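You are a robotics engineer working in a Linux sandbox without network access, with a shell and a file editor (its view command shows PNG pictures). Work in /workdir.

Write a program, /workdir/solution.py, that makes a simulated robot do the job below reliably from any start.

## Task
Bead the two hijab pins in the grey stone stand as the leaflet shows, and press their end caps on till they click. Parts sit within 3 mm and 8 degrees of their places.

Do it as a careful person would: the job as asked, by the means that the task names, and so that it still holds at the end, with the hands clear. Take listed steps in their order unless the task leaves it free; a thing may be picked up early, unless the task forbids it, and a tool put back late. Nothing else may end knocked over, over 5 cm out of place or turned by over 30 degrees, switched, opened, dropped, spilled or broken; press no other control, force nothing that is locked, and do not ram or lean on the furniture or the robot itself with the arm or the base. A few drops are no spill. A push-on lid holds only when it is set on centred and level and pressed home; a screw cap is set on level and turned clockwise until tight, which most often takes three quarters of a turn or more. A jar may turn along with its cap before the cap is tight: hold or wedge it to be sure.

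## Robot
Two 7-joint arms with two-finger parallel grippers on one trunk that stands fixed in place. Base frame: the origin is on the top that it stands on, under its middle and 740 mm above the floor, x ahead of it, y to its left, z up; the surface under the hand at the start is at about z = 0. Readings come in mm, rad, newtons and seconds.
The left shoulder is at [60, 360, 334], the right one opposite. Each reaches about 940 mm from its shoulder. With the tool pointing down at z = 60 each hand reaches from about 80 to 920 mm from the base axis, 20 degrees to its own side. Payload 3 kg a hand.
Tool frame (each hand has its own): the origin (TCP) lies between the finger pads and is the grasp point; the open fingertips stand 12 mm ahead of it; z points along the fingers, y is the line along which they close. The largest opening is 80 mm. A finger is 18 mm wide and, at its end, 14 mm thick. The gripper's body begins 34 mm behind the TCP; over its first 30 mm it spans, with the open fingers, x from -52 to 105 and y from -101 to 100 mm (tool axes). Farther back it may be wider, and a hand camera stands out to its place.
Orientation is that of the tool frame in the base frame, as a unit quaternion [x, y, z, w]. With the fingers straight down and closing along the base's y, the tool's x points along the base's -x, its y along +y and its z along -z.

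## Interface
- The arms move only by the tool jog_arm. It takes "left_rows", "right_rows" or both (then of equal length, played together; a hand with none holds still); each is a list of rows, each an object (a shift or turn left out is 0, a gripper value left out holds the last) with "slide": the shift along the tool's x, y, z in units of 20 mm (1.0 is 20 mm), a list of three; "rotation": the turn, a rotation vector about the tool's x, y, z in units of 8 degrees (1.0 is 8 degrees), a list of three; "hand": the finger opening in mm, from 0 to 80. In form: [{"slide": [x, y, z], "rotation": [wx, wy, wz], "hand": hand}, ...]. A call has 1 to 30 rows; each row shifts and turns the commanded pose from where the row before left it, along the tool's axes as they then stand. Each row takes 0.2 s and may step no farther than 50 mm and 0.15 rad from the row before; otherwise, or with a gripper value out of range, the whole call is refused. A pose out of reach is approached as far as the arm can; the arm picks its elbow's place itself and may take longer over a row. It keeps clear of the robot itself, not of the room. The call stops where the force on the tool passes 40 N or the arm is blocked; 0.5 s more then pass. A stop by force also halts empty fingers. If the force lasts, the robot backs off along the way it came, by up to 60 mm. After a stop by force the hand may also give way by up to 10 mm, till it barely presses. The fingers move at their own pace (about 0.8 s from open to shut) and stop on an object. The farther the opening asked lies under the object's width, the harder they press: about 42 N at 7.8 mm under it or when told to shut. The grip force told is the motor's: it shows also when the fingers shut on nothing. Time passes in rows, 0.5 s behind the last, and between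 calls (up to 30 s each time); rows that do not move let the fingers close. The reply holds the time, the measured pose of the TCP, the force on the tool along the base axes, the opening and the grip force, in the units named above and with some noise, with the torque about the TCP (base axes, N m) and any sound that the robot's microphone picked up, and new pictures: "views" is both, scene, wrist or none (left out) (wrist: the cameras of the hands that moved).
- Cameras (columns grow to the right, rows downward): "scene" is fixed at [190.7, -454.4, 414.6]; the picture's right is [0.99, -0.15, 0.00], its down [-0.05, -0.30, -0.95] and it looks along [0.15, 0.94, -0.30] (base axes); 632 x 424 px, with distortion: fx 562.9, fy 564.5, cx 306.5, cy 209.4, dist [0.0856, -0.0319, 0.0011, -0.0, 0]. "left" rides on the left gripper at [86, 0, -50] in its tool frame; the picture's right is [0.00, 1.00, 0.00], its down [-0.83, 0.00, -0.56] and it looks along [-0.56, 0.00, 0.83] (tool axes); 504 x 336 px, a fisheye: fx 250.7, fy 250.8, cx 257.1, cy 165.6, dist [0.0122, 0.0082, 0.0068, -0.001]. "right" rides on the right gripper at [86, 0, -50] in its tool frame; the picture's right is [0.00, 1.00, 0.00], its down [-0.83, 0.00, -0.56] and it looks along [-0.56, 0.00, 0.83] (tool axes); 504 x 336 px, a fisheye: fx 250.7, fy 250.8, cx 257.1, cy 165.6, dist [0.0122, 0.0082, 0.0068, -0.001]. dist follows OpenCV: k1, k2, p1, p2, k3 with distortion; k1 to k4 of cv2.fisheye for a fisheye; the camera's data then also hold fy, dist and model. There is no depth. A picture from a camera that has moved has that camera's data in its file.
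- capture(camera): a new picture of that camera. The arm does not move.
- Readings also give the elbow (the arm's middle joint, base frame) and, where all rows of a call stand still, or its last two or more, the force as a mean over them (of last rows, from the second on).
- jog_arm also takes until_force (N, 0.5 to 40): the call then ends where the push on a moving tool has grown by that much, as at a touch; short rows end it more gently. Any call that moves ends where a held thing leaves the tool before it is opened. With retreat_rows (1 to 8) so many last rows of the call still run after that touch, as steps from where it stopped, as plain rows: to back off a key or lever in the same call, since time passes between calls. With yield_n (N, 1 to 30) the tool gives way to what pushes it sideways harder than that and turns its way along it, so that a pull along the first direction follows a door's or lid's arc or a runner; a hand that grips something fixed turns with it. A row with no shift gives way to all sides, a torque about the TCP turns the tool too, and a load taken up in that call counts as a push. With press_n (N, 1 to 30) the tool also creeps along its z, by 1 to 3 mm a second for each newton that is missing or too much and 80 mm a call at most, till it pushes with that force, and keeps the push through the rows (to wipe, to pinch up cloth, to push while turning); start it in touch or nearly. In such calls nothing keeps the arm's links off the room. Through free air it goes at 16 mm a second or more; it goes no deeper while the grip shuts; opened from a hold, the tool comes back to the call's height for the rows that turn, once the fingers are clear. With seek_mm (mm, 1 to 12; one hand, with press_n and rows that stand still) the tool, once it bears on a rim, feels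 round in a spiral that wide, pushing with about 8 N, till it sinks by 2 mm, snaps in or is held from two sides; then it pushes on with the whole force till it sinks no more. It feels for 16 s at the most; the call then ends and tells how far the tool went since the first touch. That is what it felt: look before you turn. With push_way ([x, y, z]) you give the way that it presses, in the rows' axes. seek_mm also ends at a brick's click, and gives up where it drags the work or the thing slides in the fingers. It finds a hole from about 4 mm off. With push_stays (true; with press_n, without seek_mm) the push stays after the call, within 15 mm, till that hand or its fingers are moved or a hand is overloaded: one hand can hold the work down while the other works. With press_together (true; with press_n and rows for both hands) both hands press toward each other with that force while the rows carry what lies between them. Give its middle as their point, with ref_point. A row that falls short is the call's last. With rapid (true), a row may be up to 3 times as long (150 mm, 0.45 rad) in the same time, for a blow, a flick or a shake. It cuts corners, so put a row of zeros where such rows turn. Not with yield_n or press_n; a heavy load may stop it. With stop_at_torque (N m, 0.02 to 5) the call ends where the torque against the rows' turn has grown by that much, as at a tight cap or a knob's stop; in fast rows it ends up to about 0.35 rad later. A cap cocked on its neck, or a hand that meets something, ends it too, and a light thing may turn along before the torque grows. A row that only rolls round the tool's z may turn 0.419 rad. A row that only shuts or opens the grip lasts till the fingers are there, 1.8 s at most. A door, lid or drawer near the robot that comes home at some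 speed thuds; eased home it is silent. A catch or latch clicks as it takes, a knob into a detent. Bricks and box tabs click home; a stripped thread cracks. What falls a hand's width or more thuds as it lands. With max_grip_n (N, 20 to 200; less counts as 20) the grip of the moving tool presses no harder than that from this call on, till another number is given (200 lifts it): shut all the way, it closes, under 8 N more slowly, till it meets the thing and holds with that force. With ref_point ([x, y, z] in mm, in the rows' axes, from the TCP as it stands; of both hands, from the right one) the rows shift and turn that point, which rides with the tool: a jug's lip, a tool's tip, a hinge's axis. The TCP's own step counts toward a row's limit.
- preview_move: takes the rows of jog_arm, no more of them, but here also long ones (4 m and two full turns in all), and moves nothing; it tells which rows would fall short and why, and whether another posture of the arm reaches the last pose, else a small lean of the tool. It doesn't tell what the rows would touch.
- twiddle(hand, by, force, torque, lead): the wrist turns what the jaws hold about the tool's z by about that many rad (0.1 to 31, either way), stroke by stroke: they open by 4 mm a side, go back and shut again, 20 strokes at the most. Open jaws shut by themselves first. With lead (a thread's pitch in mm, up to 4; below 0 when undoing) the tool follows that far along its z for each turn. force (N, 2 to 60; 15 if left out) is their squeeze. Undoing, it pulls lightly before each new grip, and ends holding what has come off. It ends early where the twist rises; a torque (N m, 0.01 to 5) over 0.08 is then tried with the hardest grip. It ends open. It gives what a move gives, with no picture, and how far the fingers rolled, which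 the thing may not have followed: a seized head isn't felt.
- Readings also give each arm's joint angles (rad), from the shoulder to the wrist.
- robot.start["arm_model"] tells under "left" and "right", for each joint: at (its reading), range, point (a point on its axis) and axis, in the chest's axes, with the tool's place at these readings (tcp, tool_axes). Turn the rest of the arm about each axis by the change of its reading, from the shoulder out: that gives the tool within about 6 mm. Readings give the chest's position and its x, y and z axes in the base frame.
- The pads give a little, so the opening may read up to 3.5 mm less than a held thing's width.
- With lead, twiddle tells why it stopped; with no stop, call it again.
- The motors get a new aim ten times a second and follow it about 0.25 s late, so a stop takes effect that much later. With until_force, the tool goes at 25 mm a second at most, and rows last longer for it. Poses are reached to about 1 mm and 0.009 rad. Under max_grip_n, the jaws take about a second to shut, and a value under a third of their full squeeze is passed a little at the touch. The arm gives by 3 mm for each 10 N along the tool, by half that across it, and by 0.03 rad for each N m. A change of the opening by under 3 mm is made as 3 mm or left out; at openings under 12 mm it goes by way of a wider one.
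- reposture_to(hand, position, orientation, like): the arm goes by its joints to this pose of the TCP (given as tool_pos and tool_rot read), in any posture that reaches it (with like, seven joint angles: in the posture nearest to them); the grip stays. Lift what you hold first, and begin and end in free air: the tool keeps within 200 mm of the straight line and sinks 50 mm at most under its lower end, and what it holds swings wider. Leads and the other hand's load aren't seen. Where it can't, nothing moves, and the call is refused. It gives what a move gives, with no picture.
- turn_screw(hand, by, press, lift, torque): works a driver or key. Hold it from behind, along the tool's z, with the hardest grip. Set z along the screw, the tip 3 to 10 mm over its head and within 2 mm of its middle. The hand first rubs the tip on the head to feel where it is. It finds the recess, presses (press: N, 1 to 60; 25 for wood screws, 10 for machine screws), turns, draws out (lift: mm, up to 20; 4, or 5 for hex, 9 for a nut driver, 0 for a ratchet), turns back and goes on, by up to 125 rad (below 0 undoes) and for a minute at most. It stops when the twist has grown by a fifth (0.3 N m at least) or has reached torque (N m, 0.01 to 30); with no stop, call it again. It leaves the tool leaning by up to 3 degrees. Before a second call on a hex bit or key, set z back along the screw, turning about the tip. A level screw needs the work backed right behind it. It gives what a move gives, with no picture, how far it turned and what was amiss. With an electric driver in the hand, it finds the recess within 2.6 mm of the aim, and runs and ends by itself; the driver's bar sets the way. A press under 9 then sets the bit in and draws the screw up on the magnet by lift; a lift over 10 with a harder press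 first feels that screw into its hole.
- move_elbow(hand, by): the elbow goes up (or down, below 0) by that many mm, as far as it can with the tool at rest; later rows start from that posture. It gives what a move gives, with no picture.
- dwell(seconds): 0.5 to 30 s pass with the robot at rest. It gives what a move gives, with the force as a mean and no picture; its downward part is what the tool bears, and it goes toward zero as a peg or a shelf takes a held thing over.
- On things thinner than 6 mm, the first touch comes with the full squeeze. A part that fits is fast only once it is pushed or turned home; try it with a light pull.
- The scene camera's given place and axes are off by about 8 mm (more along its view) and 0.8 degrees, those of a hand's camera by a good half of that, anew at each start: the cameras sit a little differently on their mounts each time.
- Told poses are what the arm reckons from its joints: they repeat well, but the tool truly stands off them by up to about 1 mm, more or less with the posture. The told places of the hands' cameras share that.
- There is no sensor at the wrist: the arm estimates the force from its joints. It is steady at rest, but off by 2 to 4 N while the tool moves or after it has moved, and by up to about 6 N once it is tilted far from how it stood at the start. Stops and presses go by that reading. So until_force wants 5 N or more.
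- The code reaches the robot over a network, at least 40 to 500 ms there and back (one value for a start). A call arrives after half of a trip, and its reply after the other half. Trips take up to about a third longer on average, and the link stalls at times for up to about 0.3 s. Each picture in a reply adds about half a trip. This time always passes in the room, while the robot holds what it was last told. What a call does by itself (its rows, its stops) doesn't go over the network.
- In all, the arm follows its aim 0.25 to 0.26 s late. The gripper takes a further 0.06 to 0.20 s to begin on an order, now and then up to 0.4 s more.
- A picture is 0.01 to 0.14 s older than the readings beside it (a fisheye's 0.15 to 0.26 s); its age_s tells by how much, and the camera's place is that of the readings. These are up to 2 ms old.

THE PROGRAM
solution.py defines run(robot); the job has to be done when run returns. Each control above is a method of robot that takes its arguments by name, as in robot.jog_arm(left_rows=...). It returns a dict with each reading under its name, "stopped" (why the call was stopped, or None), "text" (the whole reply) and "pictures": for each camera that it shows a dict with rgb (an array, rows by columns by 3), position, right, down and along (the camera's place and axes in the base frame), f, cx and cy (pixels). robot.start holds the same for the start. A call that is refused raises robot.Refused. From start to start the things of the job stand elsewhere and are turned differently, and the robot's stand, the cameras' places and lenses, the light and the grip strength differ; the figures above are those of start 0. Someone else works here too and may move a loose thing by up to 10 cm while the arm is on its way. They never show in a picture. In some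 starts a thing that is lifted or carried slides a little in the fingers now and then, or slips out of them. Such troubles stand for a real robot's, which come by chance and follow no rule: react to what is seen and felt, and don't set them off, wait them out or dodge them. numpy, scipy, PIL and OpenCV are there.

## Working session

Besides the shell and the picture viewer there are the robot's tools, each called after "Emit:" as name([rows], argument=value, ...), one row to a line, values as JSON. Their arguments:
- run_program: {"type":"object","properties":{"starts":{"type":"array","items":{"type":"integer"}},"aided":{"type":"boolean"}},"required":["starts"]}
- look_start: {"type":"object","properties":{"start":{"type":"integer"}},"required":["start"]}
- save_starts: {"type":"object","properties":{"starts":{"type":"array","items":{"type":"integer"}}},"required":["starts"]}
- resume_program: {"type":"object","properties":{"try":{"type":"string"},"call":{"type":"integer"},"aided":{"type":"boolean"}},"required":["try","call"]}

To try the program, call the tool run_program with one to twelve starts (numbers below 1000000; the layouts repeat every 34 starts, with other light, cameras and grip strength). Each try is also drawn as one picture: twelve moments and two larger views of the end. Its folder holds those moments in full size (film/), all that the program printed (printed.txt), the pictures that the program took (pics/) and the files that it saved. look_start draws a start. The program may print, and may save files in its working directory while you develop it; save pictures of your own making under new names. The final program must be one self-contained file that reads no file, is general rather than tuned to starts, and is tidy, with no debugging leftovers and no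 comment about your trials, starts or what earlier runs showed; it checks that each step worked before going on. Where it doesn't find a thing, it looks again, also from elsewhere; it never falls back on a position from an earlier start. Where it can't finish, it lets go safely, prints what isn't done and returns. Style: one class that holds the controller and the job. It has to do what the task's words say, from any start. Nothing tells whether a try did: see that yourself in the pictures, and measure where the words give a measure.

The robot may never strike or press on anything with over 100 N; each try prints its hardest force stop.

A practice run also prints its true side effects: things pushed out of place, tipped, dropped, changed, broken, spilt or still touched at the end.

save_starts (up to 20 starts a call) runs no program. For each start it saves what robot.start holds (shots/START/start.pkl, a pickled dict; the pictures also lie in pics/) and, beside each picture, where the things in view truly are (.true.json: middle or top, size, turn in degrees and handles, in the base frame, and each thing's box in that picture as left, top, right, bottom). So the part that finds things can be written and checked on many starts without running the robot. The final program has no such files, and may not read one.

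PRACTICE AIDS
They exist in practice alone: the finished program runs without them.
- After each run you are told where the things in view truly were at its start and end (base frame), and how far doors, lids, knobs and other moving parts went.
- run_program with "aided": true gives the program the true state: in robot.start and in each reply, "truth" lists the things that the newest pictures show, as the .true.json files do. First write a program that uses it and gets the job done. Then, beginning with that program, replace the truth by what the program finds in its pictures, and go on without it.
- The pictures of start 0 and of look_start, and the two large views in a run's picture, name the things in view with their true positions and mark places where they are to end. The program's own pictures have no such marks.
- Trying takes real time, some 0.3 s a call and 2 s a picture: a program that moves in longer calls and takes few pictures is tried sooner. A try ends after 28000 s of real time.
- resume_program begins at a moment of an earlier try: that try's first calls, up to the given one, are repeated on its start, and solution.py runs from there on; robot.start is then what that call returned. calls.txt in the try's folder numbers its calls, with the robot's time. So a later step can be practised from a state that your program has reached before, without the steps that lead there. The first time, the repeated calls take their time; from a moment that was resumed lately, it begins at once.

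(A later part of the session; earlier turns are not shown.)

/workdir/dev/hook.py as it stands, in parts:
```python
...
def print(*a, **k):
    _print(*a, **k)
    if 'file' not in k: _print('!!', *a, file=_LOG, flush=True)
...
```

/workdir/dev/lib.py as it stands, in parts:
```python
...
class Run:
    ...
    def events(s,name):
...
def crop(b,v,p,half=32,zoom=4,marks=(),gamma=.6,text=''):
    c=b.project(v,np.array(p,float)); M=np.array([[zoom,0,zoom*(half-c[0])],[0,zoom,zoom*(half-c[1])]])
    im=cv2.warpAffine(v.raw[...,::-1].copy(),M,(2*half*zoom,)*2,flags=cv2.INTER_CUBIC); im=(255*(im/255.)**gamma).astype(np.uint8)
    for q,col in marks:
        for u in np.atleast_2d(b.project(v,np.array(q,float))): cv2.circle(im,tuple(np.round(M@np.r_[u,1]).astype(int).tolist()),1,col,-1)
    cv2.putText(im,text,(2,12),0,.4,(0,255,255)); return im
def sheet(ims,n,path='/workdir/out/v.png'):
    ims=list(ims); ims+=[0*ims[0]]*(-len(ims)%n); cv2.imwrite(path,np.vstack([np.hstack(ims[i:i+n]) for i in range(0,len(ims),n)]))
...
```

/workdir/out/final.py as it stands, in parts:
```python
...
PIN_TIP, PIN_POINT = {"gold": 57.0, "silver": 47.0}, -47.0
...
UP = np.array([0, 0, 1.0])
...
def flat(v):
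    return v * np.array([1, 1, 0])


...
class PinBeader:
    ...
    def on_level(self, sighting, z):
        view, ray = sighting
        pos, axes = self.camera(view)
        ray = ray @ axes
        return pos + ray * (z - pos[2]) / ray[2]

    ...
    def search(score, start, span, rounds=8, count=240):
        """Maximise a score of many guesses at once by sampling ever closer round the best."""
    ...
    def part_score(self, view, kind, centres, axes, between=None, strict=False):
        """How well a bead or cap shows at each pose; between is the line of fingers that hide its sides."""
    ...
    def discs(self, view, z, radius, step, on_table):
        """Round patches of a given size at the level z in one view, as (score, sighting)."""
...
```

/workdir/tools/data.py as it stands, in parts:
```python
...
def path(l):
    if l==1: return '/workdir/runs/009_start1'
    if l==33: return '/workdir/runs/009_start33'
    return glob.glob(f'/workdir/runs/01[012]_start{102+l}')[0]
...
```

```bash
cd /workdir; r=runs/043_start221; n=$(grep -n 'TEST DROP silver cap' $r/log.txt | head -1 | cut -d: -f1); tail -n +$n $r/log.txt | grep -v 'hover\|\. *rep\|[0-9] rep' | cut -c1-190 | head -130
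```

```text
TEST DROP silver cap 1 [241. 262. 144.]
    .887 jog l [240.9 262.4 144.2] F [0.1, -0.5, -0.6] g 24.5 
    .888 jog l [240.8 262.4 144.1] F [0.0, -0.6, -0.5] g 0.0 
!! Setback: the silver cap slipped from the fingers.
    .889 jog l [241.1 262.3 189.7] F [-0.4, -0.7, -0.1] g 0.0 15
[889 1254s] > fit_part <silver cap None >
[889 1254s] > hunt <silver cap None >
    .890 jog l [241.  262.5 189.5] F [-0.3, -0.6, -0.1] g 24.1 
[899 1265s] > pick <silver cap [166.1 238.6   7.2] > <l t45 h80 c2.2 p[166. 239.   7.] y0>
[899 1265s] > tune left
    .904 jog l [182.9 211.2  58.6] F [-2.2, 1.5, 0.9] g 24.1 
    .907 jog l [140.1 219.4  57.6] F [0.8, -1.4, 0.5] g 24.1 
[909]   inspect <silver cap [167.8 237.6   6.3] [0.9  0.43 0.  ]> -> 0.34  TRUE [167.0, 238.0, 6.0] tilt 90
[909 1279s] > relay <silver cap [167.8 237.6   6.3] [0.9  0.43 0.  ]> (<r t25 h170 c0.7 p[251. 265.  98.] y0> <r t15 h210 c0.8 p[251. 265.  98.] y0> <l t45 h90 c0.9 p[251. 265.  98.] y0> <l 
[909 1279s] > pick <silver cap [167.8 237.6   6.3] [0.9  0.43 0.  ]> <r t0 h345 c6.5 p[168. 238.   6.] y0>
[909 1279s] > tune right
    .913 jog r [165.4 227.9  54.9] F [-1.6, -1.0, -0.9] g 24.1 
    .916 jog r [167.2 236.1  56.7] F [-1.1, -0.5, -0.6] g 24.1 
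[918]   inspect <silver cap [160.5 238.5   6.3] [-0.9  -0.44  0.  ]> -> 0.48  TRUE [167.0, 238.0, 6.0] tilt 90
[918 1292s] > relay <silver cap [160.5 238.5   6.3] [-0.9  -0.44  0.  ]> (<r t25 h170 c0.7 p[251. 265.  98.] y0> <r t15 h20 c0.7 p[251. 265.  98.] y0> <r t35 h90 c0.9 p[251. 265.  98.] y0> <
[918 1292s] > pick <silver cap [160.5 238.5   6.3] [-0.9  -0.44  0.  ]> <l t45 h80 c7.0 p[161. 239.   6.] y0>
[918 1292s] > tune left
    .923 jog l [177.6 211.   57.8] F [-1.6, 0.6, 1.1] g 24.1 
    .926 jog l [134.5 218.7  57.6] F [-0.1, -0.7, 0.9] g 24.1 
[928]   inspect <silver cap [167.7 237.6   6.3] [0.92 0.4  0.  ]> -> 0.33  TRUE [167.0, 238.0, 6.0] tilt 90
[928 1306s] > relay <silver cap [167.7 237.6   6.3] [0.92 0.4  0.  ]> (<r t25 h170 c0.7 p[251. 265.  98.] y0> <r t15 h210 c0.8 p[251. 265.  98.] y0> <l t45 h90 c0.9 p[251. 265.  98.] y0> <l 
[928 1306s] > pick <silver cap [167.7 237.6   6.3] [0.92 0.4  0.  ]> <r t0 h345 c6.3 p[168. 238.   6.] y0>
[928 1306s] > tune right
    .933 jog r [153.6 218.1  55. ] F [-1.3, -1.2, 0.9] g 24.1 
    .936 jog r [170.6 246.2  54.7] F [0.3, -1.3, -1.2] g 24.1 
[938]   inspect <silver cap [165.6 238.6   6.3] [0.87 0.49 0.  ]> -> 0.52  TRUE [167.0, 238.0, 6.0] tilt 90
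[938 1321s] > grasp <silver cap [165.6 238.6   6.3] [0.87 0.49 0.  ]> <r t0 h345 c6.3 p[168. 238.   6.] y0> [165.58 238.6    6.3 ]
    .939 jog r [165.3 239.2  55.2] F [-0.1, -0.4, -0.6] g 24.1 
    .940 jog r [166.1 239.2  40.5] F [-1.3, -0.6, -1.4] g 24.1  right hand out of reach, approached as far as the arm can: row 1 (row 1: the arm would meet the robot's body; 
    .941 jog r [165.5 238.9  40.6] F [-1.5, -0.2, -1.5] g 24.1  right hand out of reach, approached as far as the arm can: row 1 (row 1: the arm would meet the robot's body; 
    .942 jog r [165.7 238.3  69.8] F [-0.9, -0.5, -0.3] g 24.1 
!! Setback: the right hand fell short of its aim.
[942 1325s] > fit_part <silver cap [165.6 238.6   6.3] [0.87 0.49 0.  ]>
[942 1325s] > relay <silver cap [165.6 238.6   6.3] [0.87 0.49 0.  ]> (<r t25 h170 c0.7 p[251. 265.  98.] y0> <r t15 h20 c0.7 p[251. 265.  98.] y0> <r t35 h90 c0.9 p[251. 265.  98.] y0> <l t
[942 1325s] > pick <silver cap [165.6 238.6   6.3] [0.87 0.49 0.  ]> <r t-10 h340 c7.8 p[166. 239.   6.] y0>
[942 1325s] > tune right
    .944 jog r [152.7 219.4  57.2] F [-1.2, -1.1, -1.0] g 24.1 
    .947 jog r [163.1 248.5  56.4] F [-1.8, -0.5, -0.4] g 24.1 
[949]   inspect <silver cap [163.4 237.8   6.3] [-0.97 -0.23  0.  ]> -> 0.44  TRUE [167.0, 238.0, 6.0] tilt 90
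[949 1332s] > grasp <silver cap [163.4 237.8   6.3] [-0.97 -0.23  0.  ]> <r t-10 h340 c7.8 p[166. 239.   6.] y0> [163.4  237.79   6.3 ]
    .950 jog r [163.5 237.7  56.5] F [-1.1, -1.9, 0.6] g 24.1 
    .951 jog r [162.9 238.5  28.7] F [-0.4, -0.5, -0.1] g 24.1 
    .952 jog r [162.6 237.3  14.4] F [0.1, -0.8, -0.5] g 24.1 7
    .953 jog r [162.6 237.3  14.3] F [0.0, -0.5, -0.3] g 15.5 
    .954 jog r [162.4 237.2  15.2] F [0.0, -0.2, 0.3] g 23.8 
    .955 jog r [163.  237.4  44.3] F [-0.2, 0.4, -2.1] g 23.8 
!! Setback: the fingers did not close rightly on the silver cap.
    .956 jog r [163.1 237.1  89.5] F [-2.5, 0.0, -0.5] g 23.8 15
[956 1343s] > fit_part <silver cap [163.4 237.8   6.3] [-0.97 -0.23  0.  ]>
[956 1343s] > relay <silver cap [163.4 237.8   6.3] [-0.97 -0.23  0.  ]> (<r t25 h170 c0.7 p[251. 265.  98.] y0> <r t15 h20 c0.8 p[251. 265.  98.] y0> <r t35 h90 c0.9 p[251. 265.  98.] y0> <
[956 1343s] > pick <silver cap [163.4 237.8   6.3] [-0.97 -0.23  0.  ]> <l t45 h80 c9.1 p[163. 238.   6.] y0>
[956 1343s] > tune left
    .961 jog l [180.7 210.4  57.3] F [-2.1, 1.4, 0.2] g 24.1 
    .964 jog l [136.7 217.6  58.3] F [-0.6, -0.6, 0.7] g 24.1 
[966]   inspect <silver cap [167.1 236.9   6.3] [0.86 0.5  0.  ]> -> 0.35  TRUE [167.0, 237.0, 6.0] tilt 90
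[966 1357s] > relay <silver cap [167.1 236.9   6.3] [0.86 0.5  0.  ]> (<r t25 h170 c0.7 p[251. 265.  98.] y0> <r t15 h210 c0.8 p[251. 265.  98.] y0> <l t45 h90 c0.9 p[251. 265.  98.] y0> <l 
[966 1357s] > pick <silver cap [167.1 236.9   6.3] [0.86 0.5  0.  ]> <r t20 h85 c11.9 p[167. 237.   6.] y0>
[966 1357s] > tune right
    .973 jog r [186.7 219.1  57.1] F [-2.1, -0.7, 0.1] g 23.8 
    .976 jog r [165.4 220.8  58.2] F [-0.4, -0.1, 0.4] g 23.8 
[978]   inspect <silver cap [164.5 234.3   6.3] [0.89 0.46 0.  ]> -> 0.39  TRUE [167.0, 237.0, 6.0] tilt 90
[978 1375s] > relay <silver cap [164.5 234.3   6.3] [0.89 0.46 0.  ]> (<r t25 h90 c0.7 p[251. 265.  98.] y0> <r t35 h90 c0.7 p[251. 265.  98.] y0> <r t15 h20 c0.9 p[251. 265.  98.] y0> <l t4
[978 1375s] > pick <silver cap [164.5 234.3   6.3] [0.89 0.46 0.  ]> <r t27 h80 c11.3 p[165. 234.   6.] y0>
[978 1375s] > tune right
    .980 jog r [182.9 213.3  57.9] F [-2.6, -1.8, -1.6] g 23.8 
    .983 jog r [139.7 220.6  56.9] F [-1.5, 0.3, 0.1] g 23.8 
[985]   inspect <silver cap [166.2 237.3   6.3] [ 0.95 -0.31  0.  ]> -> 0.33  TRUE [167.0, 237.0, 6.0] tilt 90
[985 1383s] > relay <silver cap [166.2 237.3   6.3] [ 0.95 -0.31  0.  ]> (<r t25 h90 c0.7 p[251. 265.  98.] y0> <r t35 h90 c0.7 p[251. 265.  98.] y0> <r t15 h20 c0.9 p[251. 265.  98.] y0> <l
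[985 1383s] > pick <silver cap [166.2 237.3   6.3] [ 0.95 -0.31  0.  ]> <l t52 h85 c10.6 p[166. 237.   6.] y0>
[985 1383s] > tune left
    .992 jog l [184.8 196.7  58. ] F [-2.2, 0.5, 0.0] g 24.1 
    .995 jog l [140.5 200.5  56.6] F [0.7, -0.9, 1.0] g 24.1 
[997]   inspect <silver cap [167.2 238.1   7.2] > -> 0.25  TRUE [167.0, 237.0, 6.0] tilt 90
[997 1402s] > pick <silver cap [167.2 238.1   7.2] > <l t45 h80 c1.8 p[167. 238.   7.] y0>
[997 1402s] > tune left
    .999 jog l [184.6 210.5  58.2] F [-2.3, 1.2, 0.8] g 24.1 
    .1002 jog l [140.5 218.8  58.2] F [-0.4, -1.2, 0.8] g 24.1 
[1004]   inspect <silver cap [168.3 237.1   7.2] > -> 0.28  TRUE [167.0, 237.0, 6.0] tilt 90
[1004 1409s] > grasp <silver cap [168.3 237.1   7.2] > <l t45 h80 c1.8 p[167. 238.   7.] y0> [168.32 237.14   7.2 ]
    .1005 jog l [168.3 235.9  58.8] F [-1.2, -1.8, 0.3] g 24.1 
    .1006 jog l [167.9 236.1  30.6] F [-1.0, -1.0, 3.0] g 24.1 
    .1007 jog l [168.1 235.3  17.4] F [0.3, -0.6, 1.9] g 24.1 7
    .1008 jog l [168.2 235.5  17.3] F [0.1, -1.1, 2.0] g 15.5 
    .1009 jog l [168.1 235.5  17.3] F [0.1, -1.1, 1.9] g 24.5 
    .1010 jog l [168.1 235.9  47.2] F [-1.0, -0.3, -0.7] g 24.5 
!! Setback: the fingers did not close rightly on the silver cap.
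    .1011 jog l [167.6 234.9  91.9] F [-0.7, 0.0, -1.1] g 24.5 15
[1011 1420s] > fit_part <silver cap [168.3 237.1   7.2] >
[1011 1420s] > pick <silver cap [168.3 237.1   7.2] > <r t45 h80 c2.6 p[168. 237.   7.] y0>
[1011 1420s] > tune right
    .1018 jog r [184.8 208.1  58.3] F [-2.8, -0.6, -1.1] g 23.8 
    .1021 jog r [142.3 216.1  58.7] F [-1.3, 0.7, -2.6] g 23.8 
[1023]   inspect <silver cap [168.9 239.2   7.2] > -> 0.23  TRUE [169.0, 240.0, 6.0] tilt 90
[1023 1437s] > grasp <silver cap [168.9 239.2   7.2] > <r t45 h80 c2.6 p[168. 237.   7.] y0> [168.87 239.22   7.2 ]
    .1024 jog r [168.5 237.9  59.2] F [-2.4, 0.2, -0.6] g 23.8 
    .1025 jog r [168.1 238.2  30.7] F [-2.7, 1.8, -2.4] g 23.8 
    .1026 jog r [168.8 238.2  16.2] F [-4.8, 0.8, 0.3] g 23.8 7
    .1027 jog r [168.9 238.1  16.2] F [-4.8, 0.8, 0.2] g 15.5 
    .1028 jog r [168.8 238.1  16.1] F [-4.8, 0.8, 0.2] g 23.4 
    .1029 jog r [169.  237.7  46.7] F [-2.7, 1.8, -2.5] g 23.4 
!! Setback: the fingers did not close rightly on the silver cap.
    .1031 jog r [169.  237.4  91.3] F [-1.8, 0.5, -2.7] g 23.4 15
!! Not done: silver cap.
!! cpu 211
```

```bash
cd /workdir; r=runs/043_start218; n=$(grep -n 'TEST DROP silver cap' $r/log.txt | head -1 | cut -d: -f1); tail -n +$n $r/log.txt | grep -v 'hover\|    \.' | cut -c1-190 | head -60; grep -B6 -A3 'did not get through' $r/log.txt | cut -c1-200
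```

```text
TEST DROP silver cap 0 [302. 341. 144.]
!! Setback: the silver cap slipped from the fingers.
[754 1049s] > fit_part <silver cap None >
[754 1049s] > hunt <silver cap None >
   REFUSED reposture_to it found no way there; nothing moved
!! Setback: the left arm did not get through.
[761 1058s] > fit_part <silver cap None >
[761 1058s] > hunt <silver cap None >
[770 1068s] > relay <silver cap [355.6  34.2   7.2] > (<l t35 h190 c0.3 p[303. 341.  98.] y0> <l t25 h180 c0.4 p[303. 341.  98.] y0> <r t25 h170 c0.5 p[303. 341.  98.] y0> <r t35 h170 c0.6 p
[770 1068s] > pick <silver cap [355.6  34.2   7.2] > <r t45 h270 c3.5 p[356.  34.   7.] y30>
[770 1068s] > tune right
[779]   inspect <silver cap [355.6  34.2   7.2] > -> 0  TRUE [272.0, 268.0, 59.0] tilt 0
[779 1087s] > hunt <silver cap None >
[788 1098s] > survey
[821]   calibrate -> None [-0.14 -2.27  4.11][ 0.29 -0.05 -0.5 ] [ 2.9   3.52 10.19][ 0.19  0.21 -0.36]
[821]   survey -> None <gold pin [269.2 298.2  52. ] > <silver pin [303.5 341.2  52. ] > <green bead [268.3 297.3  66. ] > <blue bead [303.4 341.2  66. ] > <white bead [268.4 297.5  76. ] > 
[821 1141s] > relay <silver cap [ 71.5 442.5   7.2] > (<l t35 h190 c0.3 p[303. 341.  98.] y0> <r t25 h170 c0.4 p[303. 341.  98.] y0> <l t25 h180 c0.4 p[303. 341.  98.] y0> <r t35 h170 c0.5 p
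!! Setback: no hand can get at the silver cap.
[821 1141s] > fit_part <silver cap None >
[821 1141s] > hunt <silver cap None >
[821 1141s] > survey
[854]   calibrate -> None [ 0.18 -2.34  3.72][ 0.32  0.04 -0.48] [ 3.05  3.48 10.13][ 0.21  0.25 -0.35]
[854]   survey -> None <gold pin [267.9 296.9  52. ] > <silver pin [303.  340.5  52. ] > <green bead [267.9 296.9  66. ] > <blue bead [303.  340.5  66. ] > <white bead [267.9 296.9  76. ] > 
[854 1206s] > relay <silver cap [428.9  26.8   7.2] > (<l t35 h190 c0.3 p[303. 341.  98.] y0> <l t25 h180 c0.4 p[303. 341.  98.] y0> <r t25 h170 c0.4 p[303. 341.  98.] y0> <r t35 h170 c0.5 p
!! Setback: no hand can get at the silver cap.
[854 1206s] > fit_part <silver cap None >
[854 1206s] > hunt <silver cap None >
[864 1239s] > survey
[896]   calibrate -> None [ 0.34 -2.42  3.35][ 0.34  0.12 -0.46] [3.18 3.34 9.85][ 0.25  0.32 -0.37]
[896]   survey -> None <gold pin [267.9 296.9  52. ] > <silver pin [303.  340.5  52. ] > <green bead [267.9 296.9  66. ] > <blue bead [303.  340.5  66. ] > <white bead [267.9 296.9  76. ] > 
[896 1281s] > relay <silver cap [245.2 319.3   7.2] > (<l t35 h190 c0.3 p[303. 341.  98.] y0> <r t25 h170 c0.4 p[303. 341.  98.] y0> <l t25 h180 c0.4 p[303. 341.  98.] y0> <r t35 h170 c0.4 p
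[896 1281s] > slide stand <l t45 h231 c1.5 p[312. 352.  45.] y0> [ 43.55 -24.56   0.  ]
[905 1323s] > pick <silver cap [245.2 319.3   7.2] > <r t0 h130 c3.6 p[245. 319.   7.] y0>
[905 1323s] > tune right
[917]   inspect <silver cap [245.2 319.3   7.2] > -> 0  TRUE [313.0, 274.0, 66.0] tilt 0
[917 1342s] > hunt <silver cap None >
[939 1382s] > survey
[974]   calibrate -> None [ 0.41 -2.47  3.06][ 0.36  0.14 -0.49] [3.2  3.2  9.74][ 0.3   0.32 -0.39]
[974]   survey -> None <gold pin [311.4 272.   52. ] > <silver pin [346.5 315.6  52. ] > <green bead [311.4 272.   66. ] > <blue bead [346.5 315.6  66. ] > <white bead [311.4 272.   76. ] > 
[974 1427s] > relay <silver cap [382.1 331.7   7.2] > (<r t25 h170 c0.3 p[347. 316.  98.] y0> <l t25 h190 c0.3 p[347. 316.  98.] y0> <r t35 h170 c0.4 p[347. 316.  98.] y0> <l t35 h180 c0.4 p
[974 1427s] > slide stand <l t60 h231 c1.4 p[356. 327.  45.] y0> [-40.71 -29.03   0.  ]
[982 1467s] > pick <silver cap [382.1 331.7   7.2] > <l t20 h180 c0.2 p[382. 332.   7.] y0>
[982 1467s] > tune left
[991]   inspect <silver cap [382.1 331.7   7.2] > -> 0  TRUE [308.0, 286.0, 66.0] tilt 0
[991 1477s] > hunt <silver cap None >
[1000 1487s] > relay <silver cap [448.7  27.5   7.2] > (<l t35 h200 c0.3 p[306. 286.  98.] y0> <l t25 h190 c0.3 p[306. 286.  98.] y0> <r t25 h210 c0.4 p[306. 286.  98.] y0> <r t35 h190 c0.5 
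!! Setback: no hand can get at the silver cap.
[1000 1487s] > slide stand <l t60 h231 c1.3 p[316. 298.  45.] y0> [-3.2 54.6 -0. ]
!! Not done: silver cap.
!! cpu 257
    .756 rep l [332.1 340.6 208.5] F [-0.9, -2.7, -0.4] g 23.6 
[758 1053s] > hover <l t15 h225 c1.4 p[302. 341.   0.] y0>
   REFUSED reposture_to it found no way there; nothing moved
    .759 jog l [318.8 323.4 230.8] F [-0.9, -2.0, -1.1] g 23.6 15
    .760 jog l [305.6 309.9 244.1] F [0.0, -1.1, -1.1] g 23.6 15
    .761 jog l [296.1 302.2 249.1] F [0.0, -0.9, 0.4] g 23.6 15
!! Setback: the left arm did not get through.
[761 1058s] > fit_part <silver cap None >
[761 1058s] > hunt <silver cap None >
[761 1058s] > hover <l t30 h180 c0.1 p[302. 341.   0.] y0>
```

```bash
cd /workdir; cat src/b_see.py | sed -n 1,215p
```

```text
    # ------------------------------------------------------------------ pictures

    def look(self, hand):
        """A picture from a hand at rest."""
        self.command("dwell", seconds=0.5)
        return self.view(hand, self.robot.capture(camera=hand)["pictures"][hand])

    def view(self, hand, picture):
        view = SimpleNamespace(
            hand=hand, pos=np.array(picture["position"], float),
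            axes=np.array([picture["right"], picture["down"], picture["along"]], float),
            centre=np.array([picture["cx"], picture["cy"]]), focal=np.array([picture["f"], picture["fy"]]),
            lens=np.r_[picture["dist"][::-1], 1], rgb=cv2.GaussianBlur(picture["rgb"].astype(np.float32), (0, 0), 0.6))
        self.develop(view)
        return view

    def develop(self, view):
        view.img = (view.rgb * self.gain[view.hand] @ OPPONENT.T).astype(np.float32)

    def balance(self, views):
        """Take out each camera's brightness and colour cast, going by the table top."""
        points = self.grid(0, 8)[22:64, 30:80]
        for hand in HANDS:
            table = [self.sample(v.rgb, self.project(v, points))[self.sees(v, points)] for v in views if v.hand == hand]
            self.gain[hand] = TABLE_RGB / np.median(np.concatenate(table), 0)
        for view in views:
            self.develop(view)

    def camera(self, view):
        """The camera's place and axes, corrected for how it sits on its mount."""
        mount = self.mount[view.hand]
        return view.pos + mount[:3] @ view.axes, cv2.Rodrigues(mount[3:])[0] @ view.axes

    def project(self, view, points):
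        pos, axes = self.camera(view)
        local = (points - pos) @ axes.T
        r = np.hypot(local[..., 0], local[..., 1]) + 1e-9
        angle = np.arctan2(r, local[..., 2])
        return view.centre + view.focal * local[..., :2] * (angle * np.polyval(view.lens, angle ** 2) / r)[..., None]

    def sees(self, view, points, far=480):
        """Whether points are in the picture, near enough and not behind the fingers."""
        pixels = self.project(view, points)
        u, v = pixels[..., 0], pixels[..., 1]
        return ((u > 5) & (u < 498) & (v > 5) & (v < 232) & (np.linalg.norm(pixels - view.centre, axis=-1) < 262)
                & (np.linalg.norm(points - view.pos, axis=-1) < far))

    @staticmethod
    def sample(image, pixels):
        grid = pixels.astype(np.float32).reshape(-1, pixels.shape[-2], 2)
        values = cv2.remap(image, grid, None, cv2.INTER_LINEAR, borderMode=cv2.BORDER_REPLICATE)
        return values.reshape(pixels.shape[:-1] + image.shape[2:])

    @staticmethod
    def contrast(a, b):
        return np.linalg.norm(a - b, axis=-1) / (a[..., 0] + b[..., 0] + 0.3)

    @staticmethod
    def hue(colour):
        return colour[..., 1:] / (colour[..., :1] + 0.02)

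    @staticmethod
    def grid(z, step):
        x, y = np.meshgrid(np.arange(-20, 700, step), np.arange(-130, 740, step), indexing="ij")
        return np.dstack([x, y, np.full(x.shape, float(z))])

    def top_view(self, views, z):
        """A map of the level z: what stands at that height is sharp in it."""
        points = self.grid(z, 2)
        seen = np.array([self.sees(v, points, 560) for v in views])[..., None]
        layers = np.sort(np.where(seen, [self.sample(v.img, self.project(v, points)) for v in views], np.inf), 0)
        count = seen.sum(0, keepdims=True)
        middle = sum(np.take_along_axis(layers, np.maximum(count - k, 0) // 2, 0)[0] for k in (0, 1)) / 2
        return points, np.where(count[0] > 0, middle, OPPONENT @ TABLE_RGB).astype(np.float32)

    # ------------------------------------------------------------------ calibration

    def sighting(self, view, point):
        """The ray on which a view shows a point, in the camera's own axes."""
        pos, axes = self.camera(view)
        return view, unit(axes @ (point - pos))

    def on_level(self, sighting, z):
        view, ray = sighting
        pos, axes = self.camera(view)
        ray = ray @ axes
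        return pos + ray * (z - pos[2]) / ray[2]

    def calibrate(self):
        """Fit the cameras' mounts, and the marks' places, to all sightings of the marks."""
        seen = [(k, view, ray, mark.blur) for k, mark in enumerate(self.marks) for view, ray in mark.sightings]
        if not seen:
            return
        which, rays, blur = (np.array([s[i] for s in seen]) for i in (0, 2, 3))
        arm = np.array([HANDS.index(s[1].hand) for s in seen])
        pos, axes = np.array([s[1].pos for s in seen]), np.array([s[1].axes for s in seen])
        height, doubt = np.array([(mark.height, mark.doubt) for mark in self.marks]).T
        spread = np.array([4, 4, 8, 0.008, 0.008, 0.008])

        def misfit(x):
            mounts, points = x[:12].reshape(2, 6) * spread, x[12:].reshape(-1, 3)
            local = np.einsum("nij,nj->ni", axes, points[which] - pos) - mounts[arm, :3]
            local = Rotation.from_rotvec(mounts[arm, 3:]).apply(local)
            reach = np.linalg.norm(local, axis=1, keepdims=True)
            off = (local - rays * reach) / np.hypot(0.25, blur[:, None] * reach / 250)
            return np.r_[x[:12], (points[:, 2] - height) / doubt, off.ravel()]

        start = np.concatenate([self.mount[hand] / spread for hand in HANDS] + [mark.pos for mark in self.marks])
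        x = least_squares(misfit, start, loss="soft_l1", max_nfev=25).x
        self.mount = dict(zip(HANDS, x[:12].reshape(2, 6) * spread))
        for mark, point in zip(self.marks, x[12:].reshape(-1, 3)):
            mark.pos = point

    # ------------------------------------------------------------------ fitting outlines

    @staticmethod
    def search(score, start, span, rounds=8, count=240):
        """Maximise a score of many guesses at once by sampling ever closer round the best."""
        rng = np.random.default_rng(0)
        guesses = start + np.array(span) * rng.uniform(-1, 1, (4 * count, len(span)))
        guesses[0] = start
        for _ in range(rounds):
            scores = score(guesses)
            elite = guesses[np.argsort(-scores)[:count // 12]]
            parents = elite[(rng.random(count) ** 2 * len(elite)).astype(int)]
            guesses = np.r_[elite, parents + 0.6 * elite.std(0) * rng.normal(size=parents.shape)]
        return elite[0], float(scores.max())

    @staticmethod
    def fan(axis, count):
        """Evenly spread directions square to an axis."""
        a = unit(np.cross(axis, (0.31, 0.57, 0.76)))
        ring = circle(count)
        return a[..., None, :] * ring[:, :1] + np.cross(axis, a)[..., None, :] * ring[:, 1:]

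    def edges(self, view, points, normals, strict=False):
        """How clearly the picture changes across each point of an outline; strict discounts glints that cross it."""
        pixels = self.project(view, points)
        step = unit(self.project(view, points + 0.3 * normals) - pixels)
        across = self.contrast(self.sample(view.img, pixels + step), self.sample(view.img, pixels - step))
        if not strict:
            return np.sqrt(across)
        step = step[..., ::-1] * (1, -1)
        along = self.contrast(self.sample(view.img, pixels + step), self.sample(view.img, pixels - step))
        return across ** 0.25 * np.maximum(across ** 2 - 3 * along ** 2, 0) / (across ** 2 + along ** 2 + 2e-4)

    def rim(self, view, centres, radius, axes=UP, strict=False):
        normals = self.fan(axes, 24)
        return self.edges(view, centres[:, None] + radius * normals, normals, strict).mean(1)

    def part_score(self, view, kind, centres, axes, between=None, strict=False):
        """How well a bead or cap shows at each pose; between is the line of fingers that hide its sides."""
        sight = unit(centres - self.camera(view)[0])
        normals = self.fan(sight, 32)
        along = np.einsum("hnk,hk->hn", normals, axes)[..., None]
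        outward = normals - along * axes[:, None]
        width = np.linalg.norm(outward, axis=-1, keepdims=True)
        widest = PROFILE[kind][np.argmax(width * PROFILE[kind][:, 0] + along * PROFILE[kind][:, 1], -1)]
        outline = centres[:, None] + widest[..., 1:] * axes[:, None] + widest[..., :1] * unit(outward)
        weight = np.ones(outline.shape[:2]) if between is None else np.clip(4.5 - 5 * abs(normals @ between), 0, 1)
        score = (self.edges(view, outline, normals, strict) * weight).sum(1) / weight.sum(1)
        if kind == "bead":
            facing = -(sight * axes).sum(1)
            mouth = centres + np.sign(facing)[:, None] * axes * HEIGHT[kind] / 2
            score += 0.5 * np.minimum(abs(facing) / 0.4, 1) * (self.rim(view, mouth, BORE_RADIUS, axes, strict) - 0.25)
        return score

    def ridges(self, view, pin, feet, axes, heights):
        """How far a thin rod of a pin's metal stands out at heights along each pose; NaN if out of sight."""
        side = unit(np.cross(feet - self.camera(view)[0], axes))[:, None]
        points = feet[:, None] + heights[:, None] * axes[:, None]
        pixels = self.project(view, points)
        step = self.project(view, points + PIN_RADIUS * side) - pixels
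        flanks = [self.sample(view.img, pixels + k * (step + 1.3 * unit(step))) for k in (-1, 1)]
        core = np.mean([self.sample(view.img, pixels + k * step) for k in (-0.6, 0, 0.6)], 0)
        rise = np.minimum(*((core - flank) @ SHEEN[pin.colour] for flank in flanks)) / (core[..., 0] + 0.3)
        return np.where(self.sees(view, points), np.maximum(rise, 0), np.nan)

    def pin_score(self, view, pin, feet, axes):
        """How well a free pin shows at each pose; the taper of its point tells which way round it is."""
        tip = PIN_TIP[pin.colour]
        heights = np.r_[np.linspace(PIN_POINT + 8, -3, 10), np.linspace(12, tip - 3, 10)]
        shaft = np.nan_to_num(self.ridges(view, pin, feet, axes, heights), nan=0.04)
        heights = np.r_[PIN_POINT + np.arange(-3, 8, 1.5), tip + np.array([-7, -5, -3.5, -2.5, -1.5, 1, 2.5, 4])]
        width = np.clip((heights - PIN_POINT) / 7, 0, 1) * (heights < tip)
        ends = self.ridges(view, pin, feet, axes, heights) / np.maximum(0.8 * shaft.mean(1, keepdims=True), 0.04)
        misfit = np.nan_to_num(abs(np.clip(ends, 0, 1) - width), nan=0.2).mean(1)
        collar = self.part_score(view, "collar", feet + COLLAR_HEIGHT / 2 * axes, axes, strict=True)
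        return collar + 0.5 * (np.tanh(shaft / 0.1).mean(1) - misfit)

    def box_score(self, view, box, poses):
        """How well a box's top edge, and its two rings if it has any, show at each (x, y, yaw)."""
        half, steps = np.array(box.size) / 2, np.linspace(-0.9, 0.9, 12)
        normals = np.repeat([(1, 0, 0), (-1, 0, 0), (0, 1, 0), (0, -1, 0)], len(steps), 0)
        outline = (normals + np.cross(UP, normals) * np.tile(steps, 4)[:, None]) * half
        rot = np.swapaxes(turn("z", poses[:, 2]), 1, 2)
        top = np.c_[poses[:, :2], np.full(len(poses), box.size[2])]
        points = top[:, None] + outline @ rot
        seen = self.sees(view, points, 560)
        score = (self.edges(view, points, normals @ rot) * seen).sum(1) / np.maximum(seen.sum(1), 12)
        for side in (-1, 1) if box.ring else ():
            centres = top + side * box.pitch / 2 * rot[:, 0]
            score += 0.5 * self.rim(view, centres, box.ring) * self.sees(view, centres, 560)
        return score

    def colour(self, views, point, radius):
        """Brightness against the surroundings, hue and unevenness of a round patch."""
        found = []
        for view in views:
            ring = self.fan(unit(point - view.pos), 16)
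            inner = self.sample(view.img, self.project(view, point + ring * np.array([0.8, 1])[:, None, None] * radius))
            inner = inner.reshape(-1, 3)
            outer = self.sample(view.img, self.project(view, point + ring * 13))
            middle = np.median(inner, 0)
            found.append([np.log((middle[0] + 0.02) / (np.median(outer[:, 0]) + 0.02)), *self.hue(middle),
```

```bash
cd /workdir; grep -A12 'hunt_on' runs/043*/log.txt | grep 'hunt_on\|inspect\|shows' | cut -c1-200 | head -50; ls -d runs/04[0-2]* | wc -l; du -sh runs; df -h /workdir | tail -1
```

```text
runs/043_start218/log.txt:[239 350s] > hunt_on <box [285.5 318.7   0. ] 51.2 s0.77> <green bead None >
runs/043_start218/log.txt-[254]   shows <green bead [268.4 297.2  66. ] > -> False 
runs/043_start218/log.txt:[254 381s] > hunt_on <box [350.6 176.9   0. ] 8.3 s0.89> <green bead None >
runs/043_start218/log.txt-[267]   inspect <green bead [374.  179.6  56. ] > -> 0  TRUE [359.0, 196.0, 55.0] tilt 0
runs/043_start218/log.txt-[267]   inspect <green bead [327.6 173.2  56. ] > -> 0  TRUE [359.0, 196.0, 55.0] tilt 0
runs/043_start218/log.txt-[267]   inspect <green bead [358.7 194.9  55. ] > -> 0.84  TRUE [359.0, 196.0, 55.0] tilt 0
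runs/043_start218/log.txt:[568 774s] > hunt_on <box [285.5 318.7   0. ] 51.2 s0.77> <gold cap None >
runs/043_start218/log.txt-[583]   inspect <gold cap [290.8 312.3  59.2] > -> 0.66  TRUE [290.0, 313.0, 59.0] tilt 0
runs/043_start218/log.txt:[660 917s] > hunt_on <box [285.5 318.7   0. ] 51.2 s0.77> <gold cap None >
runs/043_start218/log.txt-[675]   inspect <gold cap [290.5 342.3  59.2] > -> 0.54  TRUE [290.0, 342.0, 59.0] tilt 0
runs/043_start219/log.txt:[230 324s] > hunt_on <box [364.1  77.7   0. ] 182.3 s0.73> <blue bead None >
runs/043_start219/log.txt-[242]   shows <blue bead [335.9  77.6  66. ] > -> False 
runs/043_start219/log.txt-[242]   shows <blue bead [335.9  77.6  66. ] > -> False 
runs/043_start219/log.txt-[242]   shows <blue bead [335.9  77.6  66. ] > -> False 
runs/043_start219/log.txt-[242]   shows <blue bead [335.9  77.6  66. ] > -> False 
runs/043_start219/log.txt:[242 353s] > hunt_on <box [209.1 234.1   0. ] 0.4 s0.85> <blue bead None >
runs/043_start219/log.txt-[257]   inspect <blue bead [185.6 234.   56. ] > -> 0  TRUE [218.0, 237.0, 55.0] tilt 0
runs/043_start219/log.txt:[362 517s] > hunt_on <box [364.1  77.7   0. ] 182.3 s0.73> <white bead None >
runs/043_start219/log.txt-[374]   shows <white bead [392.   79.7  76. ] > -> False 
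runs/043_start219/log.txt-[374]   shows <white bead [392.   79.7  76. ] > -> False 
runs/043_start219/log.txt-[374]   shows <white bead [392.   79.7  76. ] > -> False 
runs/043_start219/log.txt-[374]   shows <white bead [392.   79.7  76. ] > -> False 
runs/043_start219/log.txt:[470 675s] > hunt_on <box [364.1  77.7   0. ] 182.3 s0.73> <pink bead None >
runs/043_start219/log.txt-[482]   shows <pink bead [335.7  77.7  76. ] > -> False 
runs/043_start219/log.txt-[482]   shows <pink bead [335.7  77.7  76. ] > -> False 
runs/043_start219/log.txt-[482]   shows <pink bead [335.7  77.7  76. ] > -> False 
runs/043_start219/log.txt-[482]   shows <pink bead [335.7  77.7  76. ] > -> False 
runs/043_start219/log.txt:[749 1058s] > hunt_on <box [364.1  77.7   0. ] 182.3 s0.73> <white bead None >
runs/043_start219/log.txt-[761]   shows <white bead [392.2  79.5  96. ] > -> False 
runs/043_start219/log.txt-[761]   shows <white bead [392.2  79.5  96. ] > -> False 
runs/043_start219/log.txt-[761]   shows <white bead [392.2  79.5  96. ] > -> False 
runs/043_start219/log.txt-[761]   shows <white bead [392.2  79.5  96. ] > -> False 
runs/043_start219/log.txt:[855 1213s] > hunt_on <box [364.1  77.7   0. ] 182.3 s0.73> <gold cap None >
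runs/043_start219/log.txt-[867]   inspect <gold cap [409.6  98.8  58. ] > -> 0  TRUE [393.0, 79.0, 66.0] tilt 0
runs/043_start219/log.txt:[867 1239s] > hunt_on <box [209.1 234.1   0. ] 0.4 s0.85> <gold cap None >
runs/043_start219/log.txt-[882]   inspect <gold cap [183.5 236.3  57.2] > -> 0.34  TRUE [207.0, 240.0, 57.0] tilt 0
runs/043_start219/log.txt:[1017 1470s] > hunt_on <box [364.1  77.7   0. ] 182.3 s0.73> <silver cap None >
runs/043_start219/log.txt-[1029]   inspect <silver cap [408.8  99.2  58. ] > -> 0  TRUE [393.0, 79.0, 66.0] tilt 0
runs/043_start219/log.txt:[1029 1499s] > hunt_on <box [209.1 234.1   0. ] 0.4 s0.85> <silver cap None >
runs/043_start219/log.txt-[1044]   inspect <silver cap [187.8 234.1  56.3] [-1.    0.01  0.  ]> -> 0.38  TRUE [336.0, 78.0, 66.0] tilt 0
runs/043_start219/log.txt:[1100 1606s] > hunt_on <box [364.1  77.7   0. ] 182.3 s0.73> <silver cap None [-1.    0.01  0.  ]>
runs/043_start219/log.txt-[1112]   inspect <silver cap [411.8  99.5  58.3] [ 0.23 -0.97  0.  ]> -> 0.21  TRUE [393.0, 79.0, 66.0] tilt 0
runs/043_start219/log.txt:[1169 1711s] > hunt_on <box [364.1  77.7   0. ] 182.3 s0.73> <silver cap None [0.98 0.2  0.  ]>
runs/043_start219/log.txt-[1181]   inspect <silver cap [332.8  94.8  58. ] > -> 0  TRUE [336.0, 78.0, 66.0] tilt 0
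runs/043_start219/log.txt-[1181]   inspect <silver cap [316.8  95.6  58. ] > -> 0  TRUE [336.0, 78.0, 66.0] tilt 0
runs/043_start219/log.txt-[1181]   inspect <silver cap [343.2  96.4  58. ] > -> 0  TRUE [336.0, 78.0, 66.0] tilt 0
runs/043_start219/log.txt:[1181 1736s] > hunt_on <box [209.1 234.1   0. ] 0.4 s0.85> <silver cap None >
runs/043_start219/log.txt-[1196]   inspect <silver cap [183.1 235.9  57.2] > -> 0.34  TRUE [336.0, 78.0, 66.0] tilt 0
runs/043_start219/log.txt:[1249 1837s] > hunt_on <box [364.1  77.7   0. ] 182.3 s0.73> <silver cap None [-0.32  0.95  0.  ]>
runs/043_start219/log.txt-[1261]   inspect <silver cap [412.6  99.8  58.3] [ 0.21 -0.98  0.  ]> -> 0.22  TRUE [393.0, 79.0, 66.0] tilt 0
14
8.6G	runs
/dev/vda        252G   11G   71G  13% /
```

```bash
cd /workdir/dev; cat > t_tip.py <<'E'
from lib import *
import os
for d in sorted(glob.glob('/workdir/runs/04[0-3]*'))+sorted(glob.glob('/workdir/runs/039*')):
    name=os.path.basename(d)
    try: r=Run(name)
    except Exception as e: continue
    b=r.b; out=[]
    for call,a,res,truth in r.events('shows'):
        part,views=a
        if part.kind=='pin' : continue
        tip=flat(part.pos)+(52+PIN_TIP[part.metal])*UP
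        has=any(t['name']=='end cap' and np.linalg.norm(np.array(t['centre'])-tip)<5 for t in views[0].truth)
        if not has and part.colour not in ('black',) and part.pos[2]<90: continue
        pos,s=b.search(lambda p: sum(b.part_score(v,'cap',p,UP+0*p,strict=True) for v in views)/len(views),tip,(2,2,1),5,96)
        out.append(f"{part.metal[0]}{'+' if has else '-'}{s:.2f}")
    print(name,*out,flush=True)
E
OMP_NUM_THREADS=1 timeout 550 python3 t_tip.py
```

```text
042_start200 s-0.44 g-0.23 g+0.69 s+0.46
042_start207 s-0.63 g-0.59 g+0.68 s+0.59
042_start208 s-0.30 s-0.79 s-0.56 g-0.52 g+0.68 s+0.53
042_start209 s-0.42 g-0.61 g+0.67 s+0.58
042_start210 s-0.61 g-0.53 g+0.66 s+0.52
042_start211 s-0.47 g-0.55 g+0.65 s+0.55
042_start212 s-0.24 g-0.52 g+0.69 s+0.63
042_start213 s-0.38 g-0.59 g+0.67 s+0.50
042_start214 s-0.63 g-0.15 g+0.61 s+0.59
042_start215 s-0.27 g-0.20 g+0.64 s+0.62
042_start216 s-0.44 g-0.53 g+0.66 s+0.61
042_start217 s-0.52 g-0.65 g+0.48 s+0.57
043_start218 s-0.43 g-0.58 g+0.66
043_start219 s-0.39 g-0.18 g-0.10 g-0.16 g-0.68 g-0.64 g+0.65
043_start220 s-0.33 g-0.69 g-0.51 g-0.62 g-0.51 g-0.67 g-0.43 g-0.63 g-0.66 g-0.70 g-0.54 g-0.64 g-0.45 g-0.69 g-0.50 g-0.60 g-0.51 g-0.69 g-0.41 g-0.61 g-0.44 g-0.70 g-0.47 g-0.61 g-0.46 g-0.68 g-0.48 g-0.58 g-0.64 g-0.69 g-0.49 g-0.60 g-0.51 g-0.69 g-0.54 g-0.61 g-0.51
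043_start221 s-0.68 s-0.52 s-0.64 s-0.56 s-0.55 g-0.50 g+0.63
```

```bash
cd /workdir; sed -n 215,275p src/b_see.py; grep -v '^    \.\|hover' runs/043_start219/log.txt | awk '/TEST DROP blue/,/fit_part <white/' | cut -c1-170 | head -40;  grep -v '^    \.\|hover' runs/043_start219/log.txt | awk '/TEST DROP gold cap/,/fit_part <silver cap/' | cut -c1-170 | head -40
```

```text
            found.append([np.log((middle[0] + 0.02) / (np.median(outer[:, 0]) + 0.02)), *self.hue(middle),
                          inner[:, 0].std() / (middle[0] + 0.1)])
        return np.median(found, 0)

    # ------------------------------------------------------------------ finding things

    def discs(self, view, z, radius, step, on_table):
        """Round patches of a given size at the level z in one view, as (score, sighting)."""
        points = self.grid(z, step)
        top = self.sample(view.img, self.project(view, points))
        soft = cv2.GaussianBlur(top, (0, 0), 1.0)
        plain = np.clip(2 - np.linalg.norm(self.hue(soft) - TABLE_HUE, axis=-1) / 0.09, 0, 1).astype(np.float32)

        def shifted(image, by):
            return cv2.warpAffine(image, np.array([[1, 0, -by[1] / step], [0, 1, -by[0] / step]]),
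                                  image.shape[1::-1], borderMode=cv2.BORDER_REPLICATE)

        change, around = [], []
        for way in circle(12):
            outside = shifted(soft, way * (radius + 4))
            change.append(np.maximum(self.contrast(shifted(top, way * (radius - 2.5)), outside),
                                     0.7 * self.contrast(shifted(top, way * (radius - 5)), outside)))
            around.append(shifted(plain, way * (radius + 7)))
        score = np.sqrt(np.sort(change, 0)[1:6]).mean(0) * (np.sort(around, 0)[4:8].mean(0) if on_table else 1)
        score = cv2.GaussianBlur(score, (0, 0), 1.0)
        peaks = (score == maximum_filter(score, int(2 * radius / step) | 1)) & (score > 0.2) & self.sees(view, points)
        return [(s, self.sighting(view, point)) for s, point in zip(score[peaks], points[peaks])]

    def gather(self, hits, views, z, reach):
        """Marks where most of the views that cover a spot agree on a patch."""
        hits = sorted(hits, key=lambda hit: -hit[0])
        points = np.array([self.on_level(hit[1], z) for hit in hits]).reshape(-1, 3)
        left, marks = np.ones(len(hits), bool), []
        for k, point in enumerate(points):
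            if not left[k]:
                continue
            for _ in range(2):
                near = left & (np.linalg.norm(points - point, axis=1) <= reach)
                point = points[near].mean(0)
            left &= ~near
            sightings = list({id(hits[j][1][0]): hits[j][1] for j in np.nonzero(near)[0][::-1]}.values())
            if len(sightings) >= max(2, 0.45 * sum(self.sees(view, point) for view in views)):
                marks.append(SimpleNamespace(pos=point, height=z, doubt=2.5, blur=0.8, sightings=sightings))
        return marks

    @staticmethod
    def rectangles(points, feature, limit, size, allowed):
        """The places and yaws at which a feature rises most all round a rectangle; no edge counts over limit."""
        slope = np.array(np.gradient(cv2.GaussianBlur(feature.astype(np.float32), (0, 0), 1.0)))
        slope *= limit / np.maximum(np.hypot(*slope), limit)
        source = -(np.gradient(slope[0], axis=0) + np.gradient(slope[1], axis=1)).astype(np.float32)
        offsets = 2.0 * np.moveaxis(np.mgrid[-64:65, -64:65], 0, -1)
        best, yaws = np.zeros((2, *source.shape))
        for yaw in np.radians(np.arange(0, 180, 2)):
            inside = (np.array(size[:2]) / 2 - abs(offsets @ turn("z", yaw)[:2, :2])).min(-1)
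            fit = cv2.filter2D(source, -1, np.clip(inside / 2 + 0.5, 0, 1).astype(np.float32)) * allowed
            yaws[fit > best] = yaw
            best = np.maximum(best, fit)
        peaks = (best == maximum_filter(best, 9)) & (best > 0)
        return [(flat(points[peaks][k]), yaws[peaks][k]) for k in np.argsort(-best[peaks])]

TEST DROP blue bead 3 [220. 238. 126.]
!! Setback: the blue bead slipped from the fingers.
[185 264s] > fit_part <blue bead None >
[185 264s] > hunt <blue bead None >
[198 282s] > survey
[230]   calibrate -> None [ 3.94 -0.52 -6.06][-0.07  0.39  0.18] [2.72 0.47 1.87][-0.16 -0.59 -0.12]
[230]   survey -> None <gold pin [392.   79.7  52. ] > <silver pin [335.9  77.6  52. ] > <green bead [392.   79.7  66. ] > <blue bead None > <white bead [400.6 371.9   5.
[230 324s] > hunt_on <box [364.1  77.7   0. ] 182.3 s0.73> <blue bead None >
[242]   shows <blue bead [335.9  77.6  66. ] > -> False 
[242]   shows <blue bead [335.9  77.6  66. ] > -> False 
[242]   shows <blue bead [335.9  77.6  66. ] > -> False 
[242]   shows <blue bead [335.9  77.6  66. ] > -> False 
[242]   inspect <blue bead [314.4  98.8  58. ] > -> 0  TRUE [392.0, 80.0, 66.0] tilt 0
[242 353s] > hunt_on <box [209.1 234.1   0. ] 0.4 s0.85> <blue bead None >
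[257]   inspect <blue bead [185.6 234.   56. ] > -> 0  TRUE [218.0, 237.0, 55.0] tilt 0
[257]   inspect <blue bead [217.5 237.7  55. ] > -> 0.90  TRUE [218.0, 237.0, 55.0] tilt 0
[257]   inspect <blue bead [232.4 234.8  56. ] > -> 0  TRUE [218.0, 237.0, 55.0] tilt 0
[257]   inspect <blue bead [165.2 208.8  56. ] > -> 0  TRUE [218.0, 237.0, 55.0] tilt 0
[257]   inspect <blue bead [253.1 210.3  56. ] > -> 0  TRUE [218.0, 237.0, 55.0] tilt 0
[257]   inspect <blue bead [166.1 257.7  56. ] > -> 0  TRUE [218.0, 237.0, 55.0] tilt 0
[257]   inspect <blue bead [253.6 259.6  56. ] > -> 0  TRUE [218.0, 237.0, 55.0] tilt 0
[257 376s] > pick <blue bead [217.5 237.7  55. ] > <r t25 h180 c2.8 p[217. 238.  55.] y0>
[257 376s] > tune right
[267]   inspect <blue bead [217.4 237.7  55. ] > -> 0.92  TRUE [218.0, 237.0, 55.0] tilt 0
[267 395s] > grasp <blue bead [217.4 237.7  55. ] > <r t25 h180 c2.8 p[217. 238.  55.] y0> [217.4  237.68  55.  ]
[284]   measure_seat stand -> [335.7   77.69  52.  ]  TRUE [336.0, 78.0, 52.0] tilt 0
[284]   in_hand (<v> <v>) -> [-5.42  0.26  9.94]  was [-4.77  0.   10.24] [ 0.42 -0.   -0.91] world [340.25 105.29 134.3 ] TRUE [340.0, 106.0, 135.0] tilt 0
[284 416s] > lower_onto <r t25 h310 c0.3 p[336.  78.  77.] y0> [-7.53  0.28 14.47] [335.7   77.69  99.  ] 1.40 7
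[297]   shows <blue bead [335.7  77.7  66. ] > -> True 
[297 432s] > fit_part <white bead [400.6 371.9   5. ] >
TEST DROP gold cap 3 [207. 240. 124.]
!! Setback: the gold cap slipped from the fingers.
[810 1155s] > fit_part <gold cap None >
[810 1155s] > hunt <gold cap None >
[822 1170s] > survey
[855]   calibrate -> None [ 2.48 -0.79 -5.77][-0.02  0.18  0.14] [2.24 0.65 2.09][-0.18 -0.67 -0.13]
[855]   survey -> None <gold pin [392.2  79.6  52. ] > <silver pin [335.9  77.7  52. ] > <green bead [392.   79.7  66. ] > <blue bead [335.7  77.7  66. ] > <white bead [3
[855 1213s] > hunt_on <box [364.1  77.7   0. ] 182.3 s0.73> <gold cap None >
[867]   inspect <gold cap [409.6  98.8  58. ] > -> 0  TRUE [393.0, 79.0, 66.0] tilt 0
[867 1239s] > hunt_on <box [209.1 234.1   0. ] 0.4 s0.85> <gold cap None >
[882]   inspect <gold cap [183.5 236.3  57.2] > -> 0.34  TRUE [207.0, 240.0, 57.0] tilt 0
[882]   inspect <gold cap [232.5 238.8  56.3] [0.65 0.76 0.  ]> -> 0.37  TRUE [207.0, 240.0, 57.0] tilt 0
[882]   inspect <gold cap [206.1 239.8  57.2] > -> 0.50  TRUE [207.0, 240.0, 57.0] tilt 0
[882]   inspect <gold cap [167.5 209.8  56.3] [ 1.   -0.05  0.  ]> -> 0.21  TRUE [207.0, 240.0, 57.0] tilt 0
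[882]   inspect <gold cap [253.1 210.3  56. ] > -> 0  TRUE [207.0, 240.0, 57.0] tilt 0
[882]   inspect <gold cap [252.  259.2  56. ] > -> 0  TRUE [207.0, 240.0, 57.0] tilt 0
[882]   inspect <gold cap [166.8 256.9  57.2] > -> 0.18  TRUE [207.0, 240.0, 57.0] tilt 0
[882]   inspect <gold cap [250.4 238.   56. ] > -> 0  TRUE [207.0, 240.0, 57.0] tilt 0
[882 1263s] > pick <gold cap [206.1 239.8  57.2] > <r t25 h190 c2.6 p[206. 240.  57.] y0>
[882 1263s] > tune right
[893]   inspect <gold cap [206.5 239.6  57.2] > -> 0.55  TRUE [207.0, 240.0, 57.0] tilt 0
[893 1283s] > grasp <gold cap [206.5 239.6  57.2] > <r t25 h190 c2.6 p[206. 240.  57.] y0> [206.51 239.57  57.2 ]
[909]   measure_seat stand -> [392.31  79.54  52.  ]  TRUE [393.0, 80.0, 57.0] tilt 0
[909]   in_hand (<v> <v>) -> [-4.33  0.54  8.13]  was [-4.14 -0.    8.22] [ 0.42  0.   -0.91] world [419.21  73.7  145.9 ] TRUE [420.0, 73.0, 146.0] tilt 0
[909 1302s] > lower_onto <r t25 h220 c0.1 p[392.  80. 108.] y0> [-7.28  0.54 14.48] [392.31  79.54 109.  ] 1.40 7
[912 1307s] > press_cap right
[917]   shows <gold cap [392.3  79.5 109. ] > -> True 
[917 1314s] > fit_part <silver cap [320.6 359.3   7.2] >
```

```bash
cd /workdir/dev; cat > t_on.py <<'E'
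from lib import *
r=Run('043_start219'); b=r.b; ims=[]
for call,a,res,truth in r.events('inspect'):
    if call in (257,882):
        part,views=a; p={257:(218,237,55),882:(207,240,57)}[call]
        ims+=[crop(b,v,p,half=60,zoom=2,text=str(call)) for v in views]
        hits=[h for v in views for h in b.discs(v,56,7,1.6,False)]
        print(call,[ (np.round(b.on_level(h,56),1) if isinstance(h,tuple) else h) for h in hits if np.linalg.norm(b.on_level(h[:2],56)-p)<15] if 0 else len(hits))
sheet(ims,4)
E
OMP_NUM_THREADS=1 timeout 550 python3 t_on.py
```

```text
257 174
257 174
257 174
257 174
257 174
257 174
257 174
882 161
882 161
882 161
882 161
882 161
882 161
882 161
882 161
```

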